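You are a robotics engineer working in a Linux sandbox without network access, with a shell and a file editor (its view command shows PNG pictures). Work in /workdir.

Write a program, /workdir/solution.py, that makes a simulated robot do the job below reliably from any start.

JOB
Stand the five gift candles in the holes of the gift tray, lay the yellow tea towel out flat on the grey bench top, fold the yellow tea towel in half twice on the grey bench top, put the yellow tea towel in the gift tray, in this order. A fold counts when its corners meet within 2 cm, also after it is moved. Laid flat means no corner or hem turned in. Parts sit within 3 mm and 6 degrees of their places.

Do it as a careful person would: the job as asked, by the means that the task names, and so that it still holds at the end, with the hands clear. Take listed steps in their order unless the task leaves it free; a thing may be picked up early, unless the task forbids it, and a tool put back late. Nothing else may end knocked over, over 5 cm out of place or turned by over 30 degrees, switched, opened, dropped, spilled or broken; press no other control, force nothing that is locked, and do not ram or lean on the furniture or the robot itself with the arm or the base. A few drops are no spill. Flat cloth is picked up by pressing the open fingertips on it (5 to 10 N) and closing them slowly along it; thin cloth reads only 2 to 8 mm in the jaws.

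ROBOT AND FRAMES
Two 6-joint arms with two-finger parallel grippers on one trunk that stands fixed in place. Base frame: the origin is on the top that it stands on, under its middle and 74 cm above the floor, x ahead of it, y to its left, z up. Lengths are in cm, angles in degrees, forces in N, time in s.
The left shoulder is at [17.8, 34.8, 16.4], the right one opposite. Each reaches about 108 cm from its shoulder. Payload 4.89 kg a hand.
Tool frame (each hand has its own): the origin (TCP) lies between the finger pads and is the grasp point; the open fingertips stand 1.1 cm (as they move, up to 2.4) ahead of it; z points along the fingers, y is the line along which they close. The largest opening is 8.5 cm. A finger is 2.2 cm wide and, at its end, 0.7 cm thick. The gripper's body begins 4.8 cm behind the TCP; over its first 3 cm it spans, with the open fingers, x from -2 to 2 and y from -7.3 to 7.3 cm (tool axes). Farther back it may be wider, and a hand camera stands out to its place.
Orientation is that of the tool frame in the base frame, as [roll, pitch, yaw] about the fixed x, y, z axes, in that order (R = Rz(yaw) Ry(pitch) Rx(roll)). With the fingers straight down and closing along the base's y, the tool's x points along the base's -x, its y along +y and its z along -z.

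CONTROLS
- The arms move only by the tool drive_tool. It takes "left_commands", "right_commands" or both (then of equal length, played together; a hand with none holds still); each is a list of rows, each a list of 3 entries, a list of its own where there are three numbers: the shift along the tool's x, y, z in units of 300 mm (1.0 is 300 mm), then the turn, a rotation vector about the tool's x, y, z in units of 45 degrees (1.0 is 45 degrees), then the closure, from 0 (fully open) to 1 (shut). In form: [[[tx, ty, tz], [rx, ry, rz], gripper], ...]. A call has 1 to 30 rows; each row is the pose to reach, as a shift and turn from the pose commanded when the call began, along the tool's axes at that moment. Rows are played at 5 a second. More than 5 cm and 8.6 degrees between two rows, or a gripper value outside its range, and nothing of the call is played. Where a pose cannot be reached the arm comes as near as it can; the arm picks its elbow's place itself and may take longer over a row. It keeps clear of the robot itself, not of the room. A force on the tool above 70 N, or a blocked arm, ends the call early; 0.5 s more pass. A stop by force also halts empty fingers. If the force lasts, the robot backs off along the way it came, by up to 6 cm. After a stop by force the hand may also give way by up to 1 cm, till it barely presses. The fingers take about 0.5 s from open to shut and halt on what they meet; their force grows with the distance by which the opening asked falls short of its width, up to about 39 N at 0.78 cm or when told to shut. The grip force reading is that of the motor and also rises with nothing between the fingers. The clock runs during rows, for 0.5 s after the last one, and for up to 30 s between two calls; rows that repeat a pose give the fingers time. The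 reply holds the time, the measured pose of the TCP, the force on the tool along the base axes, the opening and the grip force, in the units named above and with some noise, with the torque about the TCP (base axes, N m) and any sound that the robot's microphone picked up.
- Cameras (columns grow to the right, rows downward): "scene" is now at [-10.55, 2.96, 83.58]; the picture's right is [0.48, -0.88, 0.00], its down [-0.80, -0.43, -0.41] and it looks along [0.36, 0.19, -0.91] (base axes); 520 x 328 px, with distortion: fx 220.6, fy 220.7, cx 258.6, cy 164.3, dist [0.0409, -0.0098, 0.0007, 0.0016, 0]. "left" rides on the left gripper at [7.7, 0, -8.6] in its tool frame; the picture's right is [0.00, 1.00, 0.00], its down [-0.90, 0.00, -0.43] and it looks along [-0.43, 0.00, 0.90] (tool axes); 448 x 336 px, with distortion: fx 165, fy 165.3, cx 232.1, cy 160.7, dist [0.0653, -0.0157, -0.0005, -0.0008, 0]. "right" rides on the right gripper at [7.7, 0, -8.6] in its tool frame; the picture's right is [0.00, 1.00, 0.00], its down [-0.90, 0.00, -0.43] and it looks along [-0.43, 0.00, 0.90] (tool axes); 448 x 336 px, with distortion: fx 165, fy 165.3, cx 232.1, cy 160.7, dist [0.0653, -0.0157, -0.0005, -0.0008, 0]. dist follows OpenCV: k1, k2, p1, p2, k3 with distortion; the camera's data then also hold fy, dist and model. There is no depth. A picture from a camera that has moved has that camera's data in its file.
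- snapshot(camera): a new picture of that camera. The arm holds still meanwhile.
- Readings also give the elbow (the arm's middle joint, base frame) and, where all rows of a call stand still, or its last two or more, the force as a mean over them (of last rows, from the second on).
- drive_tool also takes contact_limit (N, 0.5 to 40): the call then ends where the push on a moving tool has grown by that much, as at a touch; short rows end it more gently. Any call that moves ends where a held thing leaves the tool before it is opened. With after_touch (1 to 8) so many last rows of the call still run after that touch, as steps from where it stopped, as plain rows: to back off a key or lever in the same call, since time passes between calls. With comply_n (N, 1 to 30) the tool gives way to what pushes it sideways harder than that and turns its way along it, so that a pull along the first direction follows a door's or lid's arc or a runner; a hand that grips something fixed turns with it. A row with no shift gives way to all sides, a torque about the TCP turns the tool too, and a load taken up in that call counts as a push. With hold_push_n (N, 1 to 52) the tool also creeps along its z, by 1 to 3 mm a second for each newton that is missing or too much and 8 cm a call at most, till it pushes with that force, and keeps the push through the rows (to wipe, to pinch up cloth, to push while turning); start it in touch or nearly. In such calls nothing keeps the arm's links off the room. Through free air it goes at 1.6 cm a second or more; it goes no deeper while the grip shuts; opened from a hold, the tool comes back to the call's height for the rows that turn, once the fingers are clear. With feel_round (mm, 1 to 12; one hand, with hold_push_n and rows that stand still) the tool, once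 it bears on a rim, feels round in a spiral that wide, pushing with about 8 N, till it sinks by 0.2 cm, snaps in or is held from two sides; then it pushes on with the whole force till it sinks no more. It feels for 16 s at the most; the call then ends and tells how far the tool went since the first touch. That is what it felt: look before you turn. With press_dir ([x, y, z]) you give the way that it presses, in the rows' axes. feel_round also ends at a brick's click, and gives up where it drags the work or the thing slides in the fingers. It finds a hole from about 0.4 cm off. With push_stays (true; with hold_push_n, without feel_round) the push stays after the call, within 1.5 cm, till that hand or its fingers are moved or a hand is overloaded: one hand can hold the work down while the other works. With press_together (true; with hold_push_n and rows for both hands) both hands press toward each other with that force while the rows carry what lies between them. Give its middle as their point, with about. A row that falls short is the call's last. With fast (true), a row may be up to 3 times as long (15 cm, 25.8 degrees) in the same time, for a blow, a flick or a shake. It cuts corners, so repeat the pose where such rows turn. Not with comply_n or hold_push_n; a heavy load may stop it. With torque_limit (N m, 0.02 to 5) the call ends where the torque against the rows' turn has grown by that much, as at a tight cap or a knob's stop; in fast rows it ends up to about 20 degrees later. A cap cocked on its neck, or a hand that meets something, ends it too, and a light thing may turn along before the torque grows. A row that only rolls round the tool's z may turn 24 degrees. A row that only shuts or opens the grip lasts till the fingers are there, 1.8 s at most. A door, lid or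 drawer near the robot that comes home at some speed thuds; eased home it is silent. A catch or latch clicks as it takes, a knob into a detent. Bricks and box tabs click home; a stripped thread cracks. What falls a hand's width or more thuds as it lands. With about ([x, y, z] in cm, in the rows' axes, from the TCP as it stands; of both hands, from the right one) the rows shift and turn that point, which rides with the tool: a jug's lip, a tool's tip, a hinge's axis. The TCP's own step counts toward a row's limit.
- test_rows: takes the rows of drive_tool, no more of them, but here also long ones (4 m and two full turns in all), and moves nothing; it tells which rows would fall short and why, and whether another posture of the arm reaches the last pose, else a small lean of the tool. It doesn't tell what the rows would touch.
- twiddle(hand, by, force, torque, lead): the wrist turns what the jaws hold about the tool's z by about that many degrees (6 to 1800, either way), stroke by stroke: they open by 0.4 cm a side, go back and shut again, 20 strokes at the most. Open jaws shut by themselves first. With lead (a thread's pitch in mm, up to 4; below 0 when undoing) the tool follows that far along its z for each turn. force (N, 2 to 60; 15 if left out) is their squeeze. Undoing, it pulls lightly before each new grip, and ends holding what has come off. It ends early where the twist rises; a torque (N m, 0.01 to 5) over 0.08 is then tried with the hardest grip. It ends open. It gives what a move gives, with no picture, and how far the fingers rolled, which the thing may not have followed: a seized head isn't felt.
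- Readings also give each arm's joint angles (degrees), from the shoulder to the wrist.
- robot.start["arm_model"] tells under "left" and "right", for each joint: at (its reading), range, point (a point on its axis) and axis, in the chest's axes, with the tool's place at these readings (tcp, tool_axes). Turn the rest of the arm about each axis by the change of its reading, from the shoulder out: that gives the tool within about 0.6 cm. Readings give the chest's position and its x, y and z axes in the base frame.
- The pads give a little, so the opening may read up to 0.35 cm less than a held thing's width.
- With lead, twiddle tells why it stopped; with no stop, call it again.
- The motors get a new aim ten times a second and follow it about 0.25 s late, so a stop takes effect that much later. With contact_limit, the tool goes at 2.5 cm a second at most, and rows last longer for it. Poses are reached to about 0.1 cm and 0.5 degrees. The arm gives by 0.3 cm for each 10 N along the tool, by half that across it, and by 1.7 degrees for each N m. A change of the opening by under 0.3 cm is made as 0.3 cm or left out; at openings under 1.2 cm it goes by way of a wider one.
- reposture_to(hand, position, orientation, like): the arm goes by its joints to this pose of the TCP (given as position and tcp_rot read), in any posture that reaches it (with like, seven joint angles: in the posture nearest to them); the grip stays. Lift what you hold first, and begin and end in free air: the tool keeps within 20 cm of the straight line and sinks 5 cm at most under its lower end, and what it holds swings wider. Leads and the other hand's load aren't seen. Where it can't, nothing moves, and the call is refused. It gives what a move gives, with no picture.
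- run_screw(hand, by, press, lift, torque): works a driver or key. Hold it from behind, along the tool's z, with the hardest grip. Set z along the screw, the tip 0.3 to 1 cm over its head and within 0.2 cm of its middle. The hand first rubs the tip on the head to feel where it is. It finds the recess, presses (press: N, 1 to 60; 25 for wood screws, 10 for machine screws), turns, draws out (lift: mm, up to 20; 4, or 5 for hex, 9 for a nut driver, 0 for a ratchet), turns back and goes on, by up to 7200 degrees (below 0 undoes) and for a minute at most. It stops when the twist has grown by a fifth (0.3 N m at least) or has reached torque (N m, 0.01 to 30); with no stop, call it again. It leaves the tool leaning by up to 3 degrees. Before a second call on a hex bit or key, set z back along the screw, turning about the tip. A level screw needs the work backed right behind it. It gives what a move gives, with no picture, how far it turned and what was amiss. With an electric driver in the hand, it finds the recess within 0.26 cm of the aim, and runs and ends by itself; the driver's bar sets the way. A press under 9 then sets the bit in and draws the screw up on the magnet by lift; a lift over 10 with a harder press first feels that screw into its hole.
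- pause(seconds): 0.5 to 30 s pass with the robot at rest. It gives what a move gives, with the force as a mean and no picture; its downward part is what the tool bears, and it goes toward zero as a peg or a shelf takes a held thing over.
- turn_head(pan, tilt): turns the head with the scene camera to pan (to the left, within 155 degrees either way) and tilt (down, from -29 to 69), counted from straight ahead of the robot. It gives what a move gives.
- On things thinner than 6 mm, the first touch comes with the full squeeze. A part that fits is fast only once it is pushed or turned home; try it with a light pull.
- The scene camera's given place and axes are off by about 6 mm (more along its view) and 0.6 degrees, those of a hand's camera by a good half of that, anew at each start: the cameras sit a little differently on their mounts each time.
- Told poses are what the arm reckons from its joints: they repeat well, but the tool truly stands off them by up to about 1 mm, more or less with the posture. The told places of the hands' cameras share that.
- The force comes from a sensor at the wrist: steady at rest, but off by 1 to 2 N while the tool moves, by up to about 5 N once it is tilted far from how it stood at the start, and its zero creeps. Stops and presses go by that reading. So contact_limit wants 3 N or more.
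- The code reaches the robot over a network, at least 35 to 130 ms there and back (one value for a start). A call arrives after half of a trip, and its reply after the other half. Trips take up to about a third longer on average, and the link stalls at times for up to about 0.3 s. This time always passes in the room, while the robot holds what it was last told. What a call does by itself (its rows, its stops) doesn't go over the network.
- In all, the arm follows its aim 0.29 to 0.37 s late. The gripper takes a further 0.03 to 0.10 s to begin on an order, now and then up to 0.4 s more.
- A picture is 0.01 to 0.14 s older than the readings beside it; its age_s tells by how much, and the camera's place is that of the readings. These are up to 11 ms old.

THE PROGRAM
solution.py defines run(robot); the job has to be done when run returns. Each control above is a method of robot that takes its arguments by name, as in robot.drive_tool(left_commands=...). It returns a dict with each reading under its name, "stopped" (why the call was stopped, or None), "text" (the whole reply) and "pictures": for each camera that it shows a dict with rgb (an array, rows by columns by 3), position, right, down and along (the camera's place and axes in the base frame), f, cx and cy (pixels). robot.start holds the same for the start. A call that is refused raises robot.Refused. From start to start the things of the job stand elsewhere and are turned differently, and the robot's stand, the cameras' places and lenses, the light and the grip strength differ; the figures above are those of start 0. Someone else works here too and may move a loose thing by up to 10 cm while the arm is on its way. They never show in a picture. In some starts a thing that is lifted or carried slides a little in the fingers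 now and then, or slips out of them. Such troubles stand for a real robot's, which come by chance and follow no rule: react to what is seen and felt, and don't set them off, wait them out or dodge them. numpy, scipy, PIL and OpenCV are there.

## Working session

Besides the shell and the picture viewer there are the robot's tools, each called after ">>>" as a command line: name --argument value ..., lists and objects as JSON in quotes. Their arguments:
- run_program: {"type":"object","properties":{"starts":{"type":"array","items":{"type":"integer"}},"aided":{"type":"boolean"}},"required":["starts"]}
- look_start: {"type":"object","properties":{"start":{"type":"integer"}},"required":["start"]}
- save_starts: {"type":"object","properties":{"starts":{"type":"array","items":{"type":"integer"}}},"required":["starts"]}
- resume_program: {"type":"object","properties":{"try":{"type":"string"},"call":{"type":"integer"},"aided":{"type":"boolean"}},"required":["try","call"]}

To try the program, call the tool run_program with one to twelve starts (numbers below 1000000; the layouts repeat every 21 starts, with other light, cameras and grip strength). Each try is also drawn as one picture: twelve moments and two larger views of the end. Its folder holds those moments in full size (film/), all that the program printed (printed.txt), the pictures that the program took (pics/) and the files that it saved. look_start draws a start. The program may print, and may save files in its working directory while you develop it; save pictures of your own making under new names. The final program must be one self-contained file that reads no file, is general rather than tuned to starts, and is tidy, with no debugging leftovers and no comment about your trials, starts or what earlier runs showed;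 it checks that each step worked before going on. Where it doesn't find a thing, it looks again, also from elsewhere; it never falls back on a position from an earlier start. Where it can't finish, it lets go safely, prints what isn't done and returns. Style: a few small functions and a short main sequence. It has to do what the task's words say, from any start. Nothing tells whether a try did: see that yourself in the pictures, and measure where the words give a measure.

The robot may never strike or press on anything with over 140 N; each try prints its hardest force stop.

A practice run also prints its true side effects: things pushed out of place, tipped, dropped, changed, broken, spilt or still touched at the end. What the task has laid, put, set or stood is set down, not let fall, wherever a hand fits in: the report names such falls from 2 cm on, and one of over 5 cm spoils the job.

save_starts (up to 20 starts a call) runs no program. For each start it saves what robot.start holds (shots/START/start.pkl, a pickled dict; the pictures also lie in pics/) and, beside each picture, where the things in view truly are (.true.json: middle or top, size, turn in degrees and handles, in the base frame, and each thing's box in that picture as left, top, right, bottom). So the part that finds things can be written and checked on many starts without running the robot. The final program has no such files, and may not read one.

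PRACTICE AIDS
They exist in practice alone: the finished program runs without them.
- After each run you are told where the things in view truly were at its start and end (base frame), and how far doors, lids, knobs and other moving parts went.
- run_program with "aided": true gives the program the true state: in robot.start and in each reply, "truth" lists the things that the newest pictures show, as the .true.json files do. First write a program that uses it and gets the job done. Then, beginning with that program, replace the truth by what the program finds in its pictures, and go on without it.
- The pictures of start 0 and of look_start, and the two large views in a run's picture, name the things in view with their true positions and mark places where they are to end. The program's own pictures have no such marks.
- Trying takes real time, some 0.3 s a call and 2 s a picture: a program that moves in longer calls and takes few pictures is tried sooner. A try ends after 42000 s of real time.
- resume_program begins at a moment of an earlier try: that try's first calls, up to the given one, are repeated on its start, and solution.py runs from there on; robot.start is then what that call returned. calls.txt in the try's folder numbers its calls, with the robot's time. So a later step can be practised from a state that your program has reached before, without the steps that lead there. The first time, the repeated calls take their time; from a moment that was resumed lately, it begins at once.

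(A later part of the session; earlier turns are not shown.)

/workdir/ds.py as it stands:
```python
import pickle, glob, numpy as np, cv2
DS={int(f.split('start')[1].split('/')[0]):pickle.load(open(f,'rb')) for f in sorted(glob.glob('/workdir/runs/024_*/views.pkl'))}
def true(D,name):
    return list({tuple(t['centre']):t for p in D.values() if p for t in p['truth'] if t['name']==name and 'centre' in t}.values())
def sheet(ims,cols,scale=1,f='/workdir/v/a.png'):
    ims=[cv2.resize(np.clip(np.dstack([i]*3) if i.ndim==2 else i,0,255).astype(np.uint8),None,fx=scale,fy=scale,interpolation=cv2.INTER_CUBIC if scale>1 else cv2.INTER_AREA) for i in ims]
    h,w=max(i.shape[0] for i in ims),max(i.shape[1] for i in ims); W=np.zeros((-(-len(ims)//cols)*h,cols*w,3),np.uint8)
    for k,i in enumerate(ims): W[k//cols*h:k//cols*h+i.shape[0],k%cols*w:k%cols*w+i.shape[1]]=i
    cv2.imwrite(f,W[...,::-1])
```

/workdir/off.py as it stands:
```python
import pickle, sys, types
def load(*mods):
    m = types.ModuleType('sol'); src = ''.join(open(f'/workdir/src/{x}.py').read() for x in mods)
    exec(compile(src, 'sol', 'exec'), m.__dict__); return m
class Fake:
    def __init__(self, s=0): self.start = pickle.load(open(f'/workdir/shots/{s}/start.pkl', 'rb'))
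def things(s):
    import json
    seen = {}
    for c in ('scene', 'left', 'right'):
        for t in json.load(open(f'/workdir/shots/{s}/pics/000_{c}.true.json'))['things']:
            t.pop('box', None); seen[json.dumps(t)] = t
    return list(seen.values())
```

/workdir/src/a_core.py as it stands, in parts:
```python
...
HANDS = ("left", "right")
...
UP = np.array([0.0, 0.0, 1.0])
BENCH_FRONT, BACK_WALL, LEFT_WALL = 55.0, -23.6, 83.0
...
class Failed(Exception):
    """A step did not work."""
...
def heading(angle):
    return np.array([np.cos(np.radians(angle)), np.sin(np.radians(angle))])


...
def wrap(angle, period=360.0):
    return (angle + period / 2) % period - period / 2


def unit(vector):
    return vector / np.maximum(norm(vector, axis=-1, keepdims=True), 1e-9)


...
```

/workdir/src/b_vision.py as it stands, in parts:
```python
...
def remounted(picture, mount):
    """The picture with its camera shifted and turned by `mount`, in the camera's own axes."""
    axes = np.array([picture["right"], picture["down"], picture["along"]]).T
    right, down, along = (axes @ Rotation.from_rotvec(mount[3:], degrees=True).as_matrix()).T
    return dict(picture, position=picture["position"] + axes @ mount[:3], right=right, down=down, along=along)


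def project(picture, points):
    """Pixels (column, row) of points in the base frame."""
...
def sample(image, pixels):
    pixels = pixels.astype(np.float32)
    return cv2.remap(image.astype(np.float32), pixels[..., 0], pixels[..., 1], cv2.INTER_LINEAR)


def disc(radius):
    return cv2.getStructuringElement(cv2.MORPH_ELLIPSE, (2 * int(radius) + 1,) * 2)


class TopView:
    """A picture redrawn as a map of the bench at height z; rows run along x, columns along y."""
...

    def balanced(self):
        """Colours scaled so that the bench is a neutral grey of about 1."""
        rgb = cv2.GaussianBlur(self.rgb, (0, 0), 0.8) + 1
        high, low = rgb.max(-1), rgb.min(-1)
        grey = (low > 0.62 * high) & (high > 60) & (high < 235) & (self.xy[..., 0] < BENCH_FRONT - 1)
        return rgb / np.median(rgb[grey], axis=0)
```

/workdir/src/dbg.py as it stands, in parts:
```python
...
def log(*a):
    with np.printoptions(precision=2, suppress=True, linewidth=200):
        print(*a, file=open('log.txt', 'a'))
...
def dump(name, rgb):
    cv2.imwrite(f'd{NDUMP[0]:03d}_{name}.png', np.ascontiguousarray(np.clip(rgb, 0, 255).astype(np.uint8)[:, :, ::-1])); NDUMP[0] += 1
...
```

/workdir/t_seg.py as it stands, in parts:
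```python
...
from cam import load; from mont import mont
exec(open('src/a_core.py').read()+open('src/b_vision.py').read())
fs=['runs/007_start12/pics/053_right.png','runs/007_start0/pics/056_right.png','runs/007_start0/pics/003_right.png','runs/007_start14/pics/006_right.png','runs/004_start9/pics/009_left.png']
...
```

```bash
cd /workdir && cat > src/c_tray.py <<'E'


# ---------------------------------------------------------------- seeing the tray

TRAY_HALF, TRAY_HEIGHT, TRAY_FLOOR = np.array([15.0, 16.0]), 3.0, 0.5
FLOOR_MIDDLE, FLOOR_HALF = np.array([-2.9, 0.0]), np.array([11.5, 15.4])
HOLE_RADIUS = 2.05
HOLES = np.array([[11.5, 6.16 * k, 2.4] for k in range(-2, 3)])    # rims, in the tray's own frame


class Tray:
    def __init__(self, middle, yaw):
        self.middle, self.yaw = np.array(middle[:2], float), yaw
        self.axes = Rotation.from_euler("z", yaw, degrees=True).as_matrix()
        self.holes = self.points(HOLES)

    def points(self, local):
        return np.asarray(local, float) @ self.axes.T + np.r_[self.middle, 0]

    def box(self, margin=0.0):
        return self.points(list(itertools.product(*np.outer(TRAY_HALF + margin, (-1, 1)), (0, TRAY_HEIGHT))))

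    def distance(self, points):
        """How far points are beside the tray."""
        return norm(np.maximum(abs((points[..., :2] - self.middle) @ self.axes[:2, :2]) - TRAY_HALF, 0), axis=-1)

    def clearance(self, points):
        """How far points are from the tray's walls and from the strip with the holes."""
        inside = (FLOOR_HALF - abs((points[..., :2] - self.middle) @ self.axes[:2, :2] - FLOOR_MIDDLE)).min(-1)
        return np.maximum(np.maximum(self.distance(points), inside), points[..., 2] - TRAY_HEIGHT)


def find_hole(picture, guess):
    """The middle of a hole's rim near the guess, and whether it is plain to see."""
    ring = np.insert(heading(np.arange(0, 360, 10)).T, 2, 0, axis=1)
    for step in (0.3, 0.08, 0.02):
        places = guess + step * np.array(list(itertools.product(range(-4, 5), range(-4, 5), [0])))
        inside, outside = (sample(picture["rgb"], project(picture, places[:, None] + (HOLE_RADIUS + more) * ring)) + 1
                           for more in (-0.2, 0.2))
        red = np.median(outside, axis=1, keepdims=True)
        unlike = np.minimum(norm(np.array([inside, outside]) - red, axis=-1) / norm(red, axis=-1), 0.4).mean(-1)
        best = np.argmax(unlike[0] - unlike[1])
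        guess = places[best]
    picture["score"] = unlike[0, best] - unlike[1, best], redness(red[best, 0])  # dbg
    return guess, unlike[0, best] - unlike[1, best] > 0.05 and redness(red[best, 0]) > 0.25


def redness(rgb):
    return np.log(rgb + 6) @ [1, -2, 1]


def rough_tray(picture):
    """The tray's place, from its red strip and the side on which the wooden floor lies."""
    view = TopView(picture, HOLES[0, 2])
    red = (redness(view.rgb) > 0.4) & (view.rgb[..., 0] > 1.5 * view.rgb[..., 1]) & (abs(view.xy[..., 1] - 20) < 50)
    labels, count = ndimage.label(cv2.dilate(red.astype(np.uint8), disc(2 * view.SCALE)))
    if count:
        strip = view.xy[red & (labels == np.bincount(labels[red]).argmax())]
        middle, size, angle = cv2.minAreaRect(strip.astype(np.float32))
        picture["size"] = size  # dbg
    if not count or abs(max(size) - 2 * FLOOR_HALF[1]) > 2.5 or not 4 < min(size) < 9:
        raise Failed("the tray is not in view")
    yaws = angle + (90 if size[0] > size[1] else 0) + np.array([0, 180])
    trays = [Tray(middle - HOLES[0, 0] * heading(yaw), wrap(yaw)) for yaw in yaws]
    return max(trays, key=lambda tray: np.sum(view.rgb[tray.distance(view.xy) == 0] @ [1, 0, -1]))


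def fit_tray(tray, pictures, mounts=0):
    """The tray, and the errors of so many hand cameras' mounts, that agree best with the holes seen."""
    seen = [(picture, k, project(picture, place)) for picture in pictures for k, hole in enumerate(tray.holes)
            for place, plain in [find_hole(picture, hole)] if plain]

    def unpack(change):
        return Tray(tray.middle + change[:2], tray.yaw + change[2]), dict(zip(HANDS, change[3:].reshape(-1, 6)))

    def misses(change):
        moved, mount = unpack(change)
        pixels = [project(remounted(picture, mount.get(picture["hand"], np.zeros(6))), moved.holes[k]) - pixel
                  for picture, k, pixel in seen]
        return np.concatenate([change[:3], change[3:] / 0.3, np.ravel(pixels) / 0.3])

    return unpack(optimize.least_squares(misses, np.zeros(3 + 6 * mounts), loss="cauchy", f_scale=2).x)
E
cat > /tmp/cal3.py <<'E'
import sys; sys.path.insert(0,'/workdir')
from ds import *
import off
m=off.load('a_core','dbg','b_vision','c_tray')
np.set_printoptions(precision=2,suppress=True,linewidth=200)
for s,D in DS.items():
    t=true(D,'gift tray')[0]; r=m.rough_tray(D['A']); ps=[D[k] for k in ('A','L0','L2','R0','R1')]
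    f,mo=m.fit_tray(r,ps,2); sc=[]
    for p in ps:
        for h in f.holes: m.find_hole(p,h); sc.append(p['score'])
    sc=np.array(sc)
    print(s,r.middle-t['centre'][:2],round(r.yaw-t['yaw'],1),np.array(D['A']['size']),f.middle-t['centre'][:2],round(f.yaw-t['yaw'],1),np.sort(sc[:,0])[[0,1,2,12]],np.sort(sc[:,1])[[0,1,12]])
    for k in D: D[k]=m.remounted(D[k],mo[D[k]['hand']]); D[k]['tray']=(f.middle,f.yaw)
pickle.dump(DS,open('/workdir/v/cal.pkl','wb'))
im=np.zeros((600,900,3),np.uint8)+30; rng=np.random.default_rng(0)
for s,D in DS.items():
    b=true(D,'candle board')[0]
    for k in 'ABCD':
        p=D[k]; v=m.TopView(p); rgb=v.rgb+1; grey=np.median((rgb/v.balanced())[200:250,400:450].reshape(-1,3),0)
        tr=m.Tray(*p['tray'])
        sets=[((120,120,255),np.c_[rng.uniform(15,53,150),rng.uniform(52,60,150),np.zeros(150)]),((255,60,60),b['centre']+rng.uniform(-1,1,(60,3))*[14,1.5,0]),((60,255,60),tr.points(rng.uniform(-1,1,(100,3))*[8,14,0]))]+[((255,255,255),c['centre']+rng.uniform(-1,1,(25,3))*.9) for c in true(D,'gift candle')]
        for col,pts in sets:
            px=m.project(p,pts); px=px[(px[:,1]>2)&(px[:,1]<178)&(px[:,0]>2)&(px[:,0]<445)]
            if not len(px): continue
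            c=np.log((m.sample(cv2.GaussianBlur(p['rgb'],(0,0),1),px[None])[0]+1)/grey)
            for a in c:
                x=int(100+(a[1]-a[2])*500); cv2.circle(im,(min(x,449),int(450-(a[0]-a[1])*800)),1,col,-1); cv2.circle(im,(450+max(x,0),int(330-a[1]*250)),1,col,-1)
for x in (100,550): cv2.line(im,(x,0),(x,600),(255,255,0)); cv2.line(im,(x+100,0),(x+100,600),(90,90,0))
cv2.line(im,(0,450),(450,450),(255,255,0)); cv2.line(im,(0,370),(450,370),(90,90,0)); cv2.line(im,(450,330),(900,330),(255,255,0))
sheet([im],1)
E
python3 /tmp/cal3.py
```

```text
22 [-0.6  -0.18] 0.2 [30.34  5.47] [0.01 0.01] 0.3 [0.15 0.15 0.19 0.25] [0.48 0.48 0.63]
23 [0.04 0.24] -0.4 [ 5.61 29.87] [-0.  0.] 0.0 [0.06 0.08 0.11 0.2 ] [0.36 0.39 0.58]
26 [-0.16 -1.19] 0.6 [ 6.13 30.29] [ 0.   -0.07] 0.2 [0.14 0.15 0.17 0.26] [0.47 0.48 0.6 ]
28 [-0.34 -0.31] 0.1 [30.63  6.06] [ 0.03 -0.01] -0.1 [0.2  0.22 0.22 0.27] [0.54 0.54 0.63]
29 [-0.18 -0.24] 0.4 [ 5.34 30.59] [-0.01 -0.11] 0.6 [0.1  0.15 0.18 0.24] [0.45 0.46 0.61]
30 [-0.22 -0.37] 0.0 [ 5.14 30.24] [-0.   -0.11] -0.1 [0.09 0.1  0.11 0.24] [0.45 0.48 0.64]
31 [0.29 0.04] -0.1 [ 5.15 30.12] [-0.04  0.02] -0.2 [0.16 0.17 0.17 0.26] [0.44 0.51 0.63]
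33 [-0.14 -0.62] -0.2 [30.08  5.79] [-0.02  0.02] -0.4 [0.14 0.15 0.17 0.23] [0.53 0.56 0.61]
35 [-0.54  0.2 ] 0.3 [ 5.71 30.56] [ 0.09 -0.04] 0.1 [0.13 0.14 0.15 0.25] [0.49 0.5  0.6 ]
38 [-0.06 -0.72] -0.0 [30.05  5.78] [ 0.02 -0.06] -0.1 [0.14 0.16 0.16 0.22] [0.56 0.57 0.62]
```

View /workdir/v/a.png

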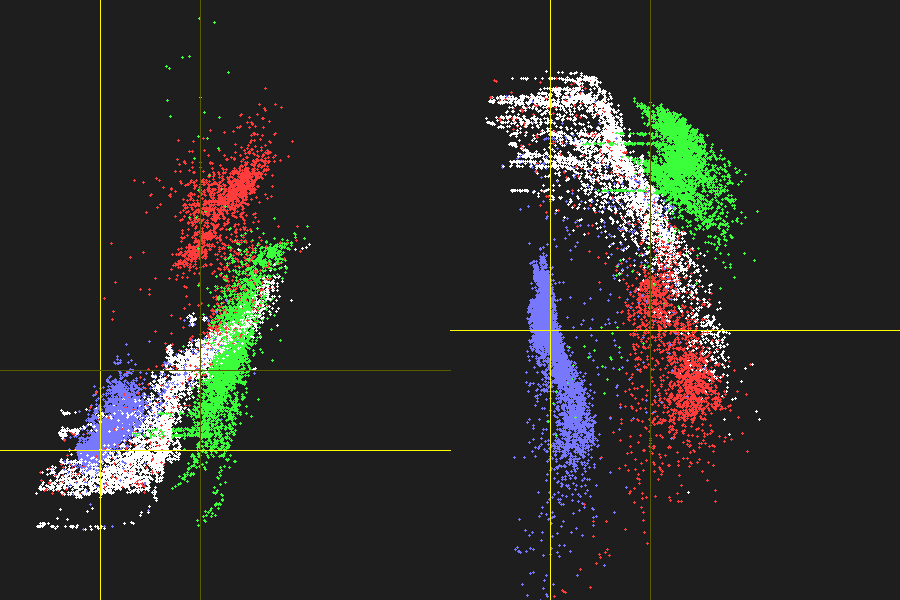

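```bash
cd /workdir && python3 - <<'E'
s=open('src/b_vision.py').read()
a=s.index('    def balanced')
s=s[:a]+'''    def bench_colour(self):
        high, low = self.rgb.max(-1), self.rgb.min(-1)
        grey = (low > 0.62 * high) & (high > 60) & (high < 235) & (self.xy[..., 0] < BENCH_FRONT - 1)
        return np.median(self.rgb[grey], axis=0) if grey.any() else np.full(3, 128.0)

    def balanced(self):
        """Colours scaled so that the bench is a neutral grey of about 1."""
        return (cv2.GaussianBlur(self.rgb, (0, 0), 0.8) + 1) / self.bench_colour()
'''
open('src/b_vision.py','w').write(s)
E
cat > src/d_candle.py <<'E'


# ---------------------------------------------------------------- seeing the candles

CANDLE_RADIUS, CANDLE_HALF = 1.9, 2.6
RANDOM = np.random.default_rng(0)


class Candle:
    """A candle's middle, its axis toward the wick, and how well the pictures bear that out."""

    def __init__(self, middle, axis, score=0.0):
        self.middle, self.axis, self.score = middle, axis, score
        self.tilt = np.degrees(np.arccos(np.clip(axis[2], -1, 1)))

    def clearance(self, points):
        along = (points - self.middle) @ self.axis
        across = norm(points - self.middle - along[..., None] * self.axis, axis=-1)
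        return np.maximum(across - CANDLE_RADIUS, abs(along) - CANDLE_HALF)


def with_wax(picture):
    """Adds layers to the picture: its colours on a log scale, and how like wax each pixel is."""
    logs = np.log((cv2.GaussianBlur(picture["rgb"], (0, 0), 0.6) + 1.0) / TopView(picture).bench_colour())
    red, green, blue = np.moveaxis(logs, -1, 0)
    yellow = green - blue
    not_bench, not_board = (yellow + 0.5 * green - 0.16) / 0.1, (0.08 - red + green + 0.6 * yellow.clip(0)) / 0.08
    not_tray = (0.38 - yellow - 0.25 * green.clip(0)) / 0.1
    wax = np.clip(0.5 + np.minimum.reduce([not_bench, not_board, not_tray]), 0, 1)
    return dict(picture, layers=np.dstack([logs, wax]).astype(np.float32))


def candle_edges(eye, middles, axes, grow):
    """For each cylinder, points on its outline as seen from the eye, then on the near rim of its visible end."""
    radius, half = CANDLE_RADIUS + grow, CANDLE_HALF + grow
    ahead = np.sum((eye - middles) * axes, -1, keepdims=True)
    across = eye - middles - ahead * axes
    tangent = np.arccos(np.minimum(radius / norm(across, axis=-1, keepdims=True), 1))
    spread, ones = np.linspace(-0.9, 0.9, 10), np.ones((len(middles), 10))
    near_arc, far_arc = tangent * spread, np.pi + (np.pi - tangent) * spread
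    angle = np.hstack([tangent * ones, -tangent * ones, near_arc, np.where(abs(ahead) > half, far_arc, near_arc), near_arc])
    along = np.sign(ahead) * np.hstack([half * spread * ones] * 2 + [-half * ones, half * ones, (CANDLE_HALF - grow) * ones])
    around = np.cos(angle)[..., None] * unit(across)[:, None] + np.sin(angle)[..., None] * np.cross(axes, unit(across))[:, None]
    return middles[:, None] + along[..., None] * axes[:, None] + radius * around


def candle_scores(picture, middles, axes, band=0.25):
    inside, outside = (sample(picture["layers"], project(picture, candle_edges(picture["position"], middles, axes, grow)))
                       for grow in (-band, band))
    step = np.tanh(norm((inside - outside)[..., :3], axis=-1) / 0.8) * (0.3 + 0.7 * inside[..., 3])
    return (step.mean(1) + (inside - outside)[:, :40, 3].mean(1)) / 2


def fit_candle(pictures, guess, shift=1.0, turn=0.3):
    """The cylinder near the guess whose edges agree best with the pictures."""
    tries = np.r_[guess.middle, guess.axis] + RANDOM.normal(size=(700, 6)) * np.repeat([shift, turn], 3)
    for band in (0.7, 0.55, 0.4, 0.3, 0.25, 0.25, 0.2, 0.2, 0.2):
        tries[:, 3:] = unit(tries[:, 3:])
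        scores = np.array([candle_scores(picture, tries[:, :3], tries[:, 3:], band) for picture in pictures])
        order = np.argsort(-scores.sum(0))
        best = tries[order[:20]]
        best[:, 3:] *= np.sign(best[:, 3:] @ best[0, 3:])[:, None]
        tries = best.repeat(12, 0) + RANDOM.multivariate_normal(np.zeros(6), 0.6 * np.cov(best.T) + 1e-4 * np.eye(6), 240)
    return Candle(best[:5, :3].mean(0), unit(best[:5, 3:].mean(0)), np.sort(scores[:, order[0]])[-2:].min())


def wick_up(pictures, candle):
    """The candle with its axis toward the end from which a thin line stands out."""
    def line_strength(axis):
        wick = candle.middle + np.outer(CANDLE_HALF + np.linspace(0.3, 0.8, 6), axis)
        strengths = []
        for picture in pictures:
            aside = np.cross(unit(candle.middle - picture["position"]), axis)
            lines = wick + np.linspace(-0.6, 0.6, 13)[:, None, None] * unit(aside)
            shade = sample(picture["layers"], project(picture, lines))[..., 1]
            left, right = np.median(shade[3:-3] - shade[:-6], axis=1), np.median(shade[3:-3] - shade[6:], axis=1)
            strengths.append(np.sqrt((left * right).clip(0).max()) * (norm(aside) > 0.5))
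        return sum(strengths)

    candle.wick = [line_strength(candle.axis * s) for s in (1, -1)]  # dbg
    return Candle(candle.middle, max((candle.axis, -candle.axis), key=lambda axis: line_strength(axis) + 0.1 * axis[2]), candle.score)


def find_candles(pictures):
    grid = np.moveaxis(np.mgrid[6:BENCH_FRONT:0.5, -15:70:0.5, 2:3.6:0.75], 0, -1).reshape(-1, 510, 3)
    waxy = np.sort([sample(cv2.GaussianBlur(picture["layers"][..., 3], (0, 0), 4), project(picture, grid))
                    for picture in pictures], axis=0)[-2:].prod(0).ravel()
    grid, candles = grid.reshape(-1, 3), []
    for _ in range(14):
        if waxy.max() < 0.2:
            break
        seed = grid[waxy.argmax()]
        candle = fit_candle(pictures, Candle(seed, UP), 0.8, 3)
        waxy[(norm(grid - seed, axis=1) < 2.5) | (candle.clearance(grid) < 1.2)] = 0
        candles.append(candle)
    return sorted(candles, key=lambda candle: -candle.score)
E
cat > /tmp/cd.py <<'E'
import sys,time; sys.path.insert(0,'/workdir')
from ds import *
import off
from numpy.linalg import norm
m=off.load('a_core','dbg','b_vision','c_tray','d_candle')
np.set_printoptions(precision=2,suppress=True,linewidth=200)
DS=pickle.load(open('/workdir/v/cal.pkl','rb')); ims=[]; errs=[]
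for s,D in DS.items():
    ps=[m.with_wax(D[k]) for k in sys.argv[1]]; t0=time.time(); cs=m.find_candles(ps); T=true(D,'gift candle'); out=[]
    for c in cs[:5]:
        t=min(T,key=lambda t:norm(t['centre']-c.middle)); w=m.wick_up(ps,c); errs.append([*(c.middle-t['centre']),w.tilt-t['tilt']])
        out.append(f"{c.score:.2f}/{norm(c.middle-t['centre']):.2f}/{w.tilt:.0f}:{t['tilt']}"+(f"/w{max(c.wick):.2f}:{min(c.wick):.2f}" if t['tilt']>5 else ''))
        if t['tilt']>5:
            p=min(D.values(),key=lambda p:norm(p['position']-c.middle-[7,0,0])); im=cv2.resize(p['rgb'],None,fx=3,fy=3,interpolation=cv2.INTER_CUBIC)
            for q in m.project(p,m.candle_edges(p['position'],w.middle[None],w.axis[None],0)[0]): cv2.circle(im,(int(q[0]*3+1.5),int(q[1]*3+1.5)),1,(255,0,0),-1)
            q=m.project(p,w.middle+4*w.axis)*3; cv2.circle(im,(int(q[0]),int(q[1])),3,(0,255,0),-1)
            q=(m.project(p,w.middle)*3).astype(int); ims.append(im[max(0,q[1]-110):q[1]+110,q[0]-110:q[0]+110])
    print(s,f'{time.time()-t0:.1f}s',*out,'| false',np.array([c.score for c in cs[5:8]]),len(cs))
print(np.mean(errs,0),np.std(errs,0)); sheet(ims,7,0.85)
E
python3 /tmp/cd.py ABCD
```

```text
22 2.3s 0.77/0.37/0:0 0.75/0.19/2:0 0.75/0.21/2:0 0.74/0.45/1:0 0.74/0.41/0:0 | false [0.72 0.71 0.65] 14
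23 2.1s 0.86/0.34/88:90/w0.29:0.04 0.78/0.27/1:0 0.77/0.25/1:0 0.75/0.31/3:0 0.70/0.29/1:0 | false [0.4  0.38 0.35] 14
26 2.3s 0.83/0.40/90:90/w0.36:0.02 0.79/0.52/92:90/w0.48:0.00 0.77/0.24/4:0 0.72/0.27/1:0 0.72/0.30/2:0 | false [0.68 0.42 0.38] 14
28 2.1s 0.79/0.21/18:19/w0.28:0.01 0.79/0.21/19:19/w0.24:0.01 0.79/0.19/18:19/w0.28:0.01 0.78/0.21/0:0 0.77/0.20/1:0 | false [0.77 0.76 0.76] 14
29 2.5s 0.85/0.36/91:90/w1.06:0.26 0.82/0.23/21:20/w0.41:0.02 0.81/0.24/22:20/w0.36:0.02 0.76/0.30/1:0 0.75/0.30/2:0 | false [0.74 0.71 0.33] 14
30 2.3s 0.85/0.39/87:90/w0.27:0.04 0.82/0.33/90:90/w0.14:0.03 0.81/0.28/45:46/w0.38:0.02 0.80/0.27/45:46/w0.37:0.02 0.75/0.27/5:0 | false [0.74 0.73 0.39] 14
31 1.9s 0.87/0.33/90:90/w0.37:0.05 0.80/0.19/53:54/w0.22:0.03 0.79/0.32/2:0 0.78/0.34/1:0 0.73/0.40/94:90/w0.03:0.00 | false [0.36 0.33 0.28] 14
33 2.3s 0.81/0.30/91:90/w0.77:0.08 0.81/0.37/19:22/w0.13:0.02 0.81/0.37/20:22/w0.13:0.02 0.79/0.45/1:0 0.77/0.34/1:0 | false [0.76 0.29 0.28] 14
35 2.0s 0.74/0.34/0:0 0.73/0.14/1:0 0.72/0.18/1:0 0.71/0.26/2:0 0.67/0.42/89:90/w0.39:0.11 | false [0.31 0.29 0.24] 14
38 2.5s 0.85/0.44/88:90/w0.27:0.06 0.75/0.43/3:0 0.75/0.42/3:0 0.75/0.37/1:0 0.75/0.54/2:0 | false [0.72 0.7  0.68] 14
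[-0.09 -0.09  0.26  0.78] [0.07 0.06 0.12 1.64]
```

View /workdir/v/a.png

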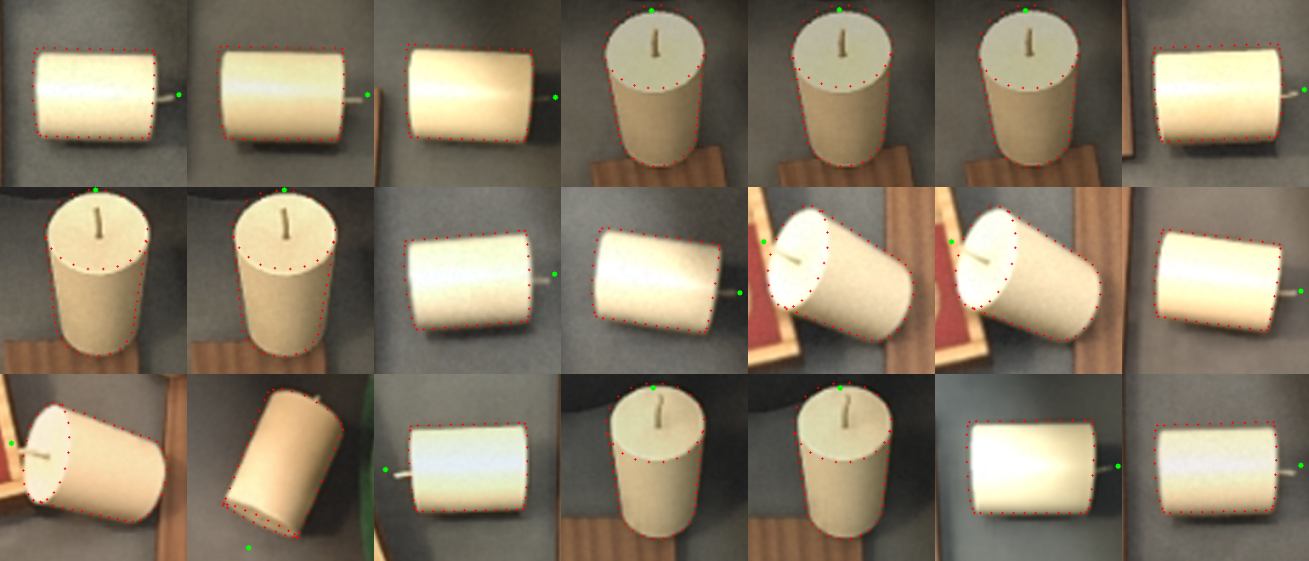

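```bash
cd /workdir && python3 - <<'E'
s=open('src/d_candle.py').read()
s=s.replace('''    inside, outside = (sample(picture["layers"], project(picture, candle_edges(picture["position"], middles, axes, grow)))
                       for grow in (-band, band))
''','''    eye = picture["position"]
    glow = GLOW * norm(middles[0] - eye) / picture["f"]
    inside, outside = (sample(picture["layers"], project(picture, candle_edges(eye, middles, axes, glow + grow)))
                       for grow in (-band, band))
''').replace('RANDOM = np','GLOW = 0.6          # pixels by which a bright edge seems to stand out\nRANDOM = np')
s=s.replace('''        candles.append(candle)
    return sorted(candles, key=lambda candle: -candle.score)''','''        if candle.score > 0.5 and all(norm(candle.middle - other.middle) > 3 for other in candles):
            candles.append(candle)
    return sorted(candles, key=lambda candle: -candle.score)[:len(HOLES)]''').replace("candle.clearance(grid) < 1.2","candle.clearance(grid) < 1.6").replace("range(14)","range(20)")
a=s.index('def wick_up'); b=s.index('def find_candles')
s=s[:a]+'''def wick_evidence(picture, middle, axis):
    """Above zero if a thin line stands out from this end of the candle, below zero if the end is seen bare."""
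    wick = middle + np.outer(CANDLE_HALF + np.linspace(0.3, 0.8, 6), axis)
    sight = unit(picture["position"] - wick[0])
    lines = wick + np.linspace(-0.6, 0.6, 13)[:, None, None] * unit(np.cross(sight, axis))
    shade, wax = sample(picture["layers"], project(picture, lines)).T[1::2]
    ridge = np.median(shade[:, 3:-3] - shade[:, :-6], 0) * np.median(shade[:, 3:-3] - shade[:, 6:], 0)
    return (np.sqrt(ridge.clip(0).max()) - 0.05 * wax.mean() * (sight @ axis > 0.3)) * (-0.2 < sight @ axis < 0.87)


def wick_up(pictures, candle):
    """The candle with its axis toward the wick."""
    ends = [sum(wick_evidence(picture, candle.middle, axis) for picture in pictures) + 0.06 * axis[2]
            for axis in (candle.axis, -candle.axis)]
    candle.wick = ends  # dbg
    return Candle(candle.middle, candle.axis * (1 if ends[0] > ends[1] else -1), candle.score)


'''+s[b:]
open('src/d_candle.py','w').write(s)
E
python3 /tmp/cd.py ACD
```

```text
22 2.1s 0.58/0.16/2:0 0.53/0.11/3:0 | false [] 2
23 2.6s 0.64/0.12/89:90/w0.24:-0.02 0.58/0.29/4:0 0.56/0.25/5:0 | false [] 3
26 2.3s 0.57/0.64/16:0 0.57/0.21/93:90/w0.27:-0.04 0.55/0.23/3:0 0.53/0.19/10:0 | false [] 4
28 2.3s 0.57/0.25/0:0 0.56/0.23/4:0 0.54/0.17/4:0 | false [] 3
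29 2.2s 0.56/0.19/6:0 0.54/2.01/10:90/w0.03:-0.06 0.53/0.16/5:0 | false [] 3
30 2.1s 0.75/0.34/92:90/w0.19:-0.01 0.66/0.31/5:0 0.66/0.20/46:46/w0.29:-0.04 0.50/0.33/89:90/w0.01:0.01 | false [] 4
31 2.4s 0.71/0.28/93:90/w0.31:-0.00 0.54/0.25/4:0 0.53/0.19/53:54/w0.15:-0.00 0.52/0.09/4:0 | false [] 4
33 2.4s 0.57/0.11/2:0 0.51/0.03/3:0 | false [] 2
35 2.3s 0.54/0.17/4:0 0.53/0.09/4:0 0.51/1.31/47:90/w0.01:-0.04 0.50/0.28/3:0 | false [] 4
38 2.3s 0.73/0.20/89:90/w0.19:-0.01 0.56/0.25/4:0 0.55/0.22/3:0 0.55/0.09/2:0 | false [] 4
[-0.08 -0.02 -0.03 -0.53] [ 0.15  0.26  0.36 16.39]
```

```bash
cd /workdir && python3 - <<'E'
s=open('src/d_candle.py').read()
s=s.replace('''    glow = GLOW * norm(middles[0] - eye) / picture["f"]
    inside, outside = (sample(picture["layers"], project(picture, candle_edges(eye, middles, axes, glow + grow)))
                       for grow in (-band, band))
''','''    inside, outside = (sample(picture["layers"], project(picture, candle_edges(eye, middles, axes, grow)))
                       for grow in np.add(GLOW, (-band, band)) * norm(middles[0] - eye) / picture["f"])
''').replace("(0.7, 0.55, 0.4, 0.3, 0.25, 0.25, 0.2, 0.2, 0.2)","(3.5, 3, 2.5, 2, 1.7, 1.4, 1.2, 1.2, 1.2)").replace("band=0.25","band=1.2")
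open('src/d_candle.py','w').write(s)
E
cat > /tmp/cd2.py <<'E'
import sys,time; sys.path.insert(0,'/workdir')
from ds import *
import off
from numpy.linalg import norm
m=off.load('a_core','dbg','b_vision','c_tray','d_candle')
np.set_printoptions(precision=2,suppress=True,linewidth=200)
for top in (2.1,2.3,2.5):
    m.HOLES[:,2]=top; P={}
    for s,D in DS.items():
        f,mo=m.fit_tray(m.rough_tray(D['A']),[D[k] for k in ('A','L0','L2','R0','R1')],2)
        P[s]=[m.with_wax(m.remounted(D[k],mo['left'])) for k in 'ABCD']
    for g in (0,0.2,0.4):
        m.GLOW=g; E=[]
        for s,D in DS.items():
            for t in true(D,'gift candle'):
                if t['tilt']==0:
                    c=m.fit_candle(P[s],m.Candle(np.array(t['centre']),m.UP),0.5,0.1); E.append([*(c.middle-t['centre']),*(c.axis[:2]*57),c.score])
        print(top,g,np.mean(E,0),np.std(E,0))
E
python3 /tmp/cd2.py
```

```text
2.1 0 [-0.13 -0.13  0.17  1.48  1.92  0.84] [0.08 0.08 0.23 2.85 1.43 0.06]
2.1 0.2 [-0.14 -0.12  0.12  1.54  1.58  0.83] [0.08 0.08 0.19 2.64 1.6  0.06]
2.1 0.4 [-0.14 -0.11  0.08  1.62  0.91  0.81] [0.08 0.08 0.18 2.62 1.51 0.06]
2.3 0 [-0.14 -0.13  0.35  1.76  2.3   0.84] [0.07 0.08 0.2  3.6  1.41 0.07]
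2.3 0.2 [-0.13 -0.11  0.32  1.25  1.64  0.84] [0.07 0.07 0.17 2.07 1.03 0.06]
2.3 0.4 [-0.14 -0.11  0.27  1.46  0.97  0.82] [0.08 0.07 0.2  2.58 1.41 0.06]
2.5 0 [-0.14 -0.12  0.52  1.22  1.7   0.85] [0.08 0.07 0.24 1.9  1.11 0.06]
2.5 0.2 [-0.14 -0.11  0.5   1.33  1.65  0.84] [0.06 0.07 0.23 1.88 1.31 0.06]
2.5 0.4 [-0.13 -0.09  0.43  1.21  1.07  0.82] [0.06 0.07 0.15 2.02 1.43 0.06]
```

```bash
cd /workdir && cat > /tmp/cd3.py <<'E'
exec(open('/tmp/cd2.py').read().split('for top')[0])
from scipy import optimize
m.GLOW=0.3
for top in (2.0,):
    m.HOLES[:,2]=top; E=[]; C=[]
    for s,D in DS.items():
        ps=[D[k] for k in ('A','L0','L1','L2','B','D','R0','R1','R2')]
        f,mo=m.fit_tray(m.rough_tray(D['A']),ps,2)
        seen=[(p,k,m.project(p,pl)) for p in ps for k,h in enumerate(f.holes) for pl,ok in [m.find_hole(p,h)] if ok]
        def r(v):
            H=m.Tray(v[:2],v[2]).points([[11.5,k*v[15],top] for k in range(-2,3)])
            return np.r_[v[3:15]/.4,np.ravel([m.project(m.remounted(p,v[3:9] if p['hand']=='left' else v[9:15]),H[k])-q for p,k,q in seen])/.3]
        v=optimize.least_squares(r,np.r_[f.middle,f.yaw,np.zeros(12),6.16],loss='soft_l1').x; E.append(v[3:])
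        row=[]
        for k in 'ABCD':
            P=[m.with_wax(m.remounted(D[k],v[3:9]))]; e=[]
            for t in true(D,'gift candle'):
                if t['tilt']==0:
                    g=np.array([[a,b,0] for a in np.arange(-.6,.61,.03) for b in np.arange(-.6,.61,.03)]); sc=m.candle_scores(P[0],g+t['centre'],np.tile(m.UP,(len(g),1)))
                    if sc.max()>.7: e.append(g[sc.argmax(),:2])
            row+=list(np.mean(e,0)) if e else [np.nan]*2
        C.append(row)
    print(np.array(E)); print(np.mean(E,0)); print(np.array(C)); print(np.nanmean(C,0))
E
python3 /tmp/cd3.py
```

```text
[[ 0.28  0.29  0.22 -0.33 -0.02 -0.   -0.27  0.2   0.25  0.4  -0.01  0.28  6.22]
 [ 0.21  0.33 -0.15  0.16 -0.1  -0.17  0.16  0.1  -0.93 -0.14  0.24  0.49  6.22]
 [ 0.31  0.2   0.37 -0.19  0.56  0.65  0.14  0.11  0.48 -0.12  0.12  0.1   6.22]
 [-0.01  0.14  0.35 -0.24 -0.13  0.24 -0.04 -0.3  -0.49  0.02  0.16  0.18  6.21]
 [-0.02  0.29  0.9   0.29  0.17  0.19 -0.11 -0.26  0.04 -0.09  0.19 -0.09  6.19]
 [ 0.32 -0.08  0.36 -0.3  -0.06 -0.13 -0.1   0.19 -0.51  0.03 -0.15 -0.3   6.2 ]
 [ 0.14 -0.47  0.18 -0.09 -0.29  0.03  0.19 -0.1   0.74 -0.29 -0.09 -0.15  6.2 ]
 [ 0.13  0.11 -0.38 -0.25  0.06  0.13 -0.22 -0.07  0.27 -0.46  0.38  0.38  6.19]
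 [-0.1   0.31  0.68 -0.   -0.23  0.04 -0.12  0.23  0.22  0.27  0.1   0.28  6.21]
 [-0.06  0.19  0.    0.12  0.34  0.08  0.06  0.02  0.18  0.08  0.17  0.04  6.19]]
[ 0.12  0.13  0.25 -0.08  0.03  0.1  -0.03  0.01  0.02 -0.03  0.11  0.12  6.2 ]
[[-0.05  0.23 -0.06  0.07 -0.09 -0.21  0.05 -0.07]
 [-0.1   0.14 -0.08 -0.01 -0.21 -0.15 -0.01 -0.03]
 [-0.14  0.03 -0.08 -0.05 -0.09 -0.12  0.11 -0.1 ]
 [-0.09  0.11 -0.08  0.02 -0.03 -0.12 -0.01  0.06]
 [-0.15 -0.09 -0.07 -0.16   nan   nan  0.03 -0.03]
 [-0.24 -0.12 -0.06 -0.21  0.03 -0.27  0.   -0.21]
 [-0.07 -0.06  0.02 -0.1    nan   nan  0.03 -0.21]
 [-0.12  0.11 -0.1  -0.02 -0.03 -0.12  0.    0.  ]
 [-0.05 -0.01 -0.05 -0.07   nan   nan  0.07 -0.01]
 [-0.24  0.02 -0.13 -0.15 -0.06 -0.3  -0.1  -0.15]]
[-0.13  0.03 -0.07 -0.07 -0.07 -0.18  0.02 -0.08]
```

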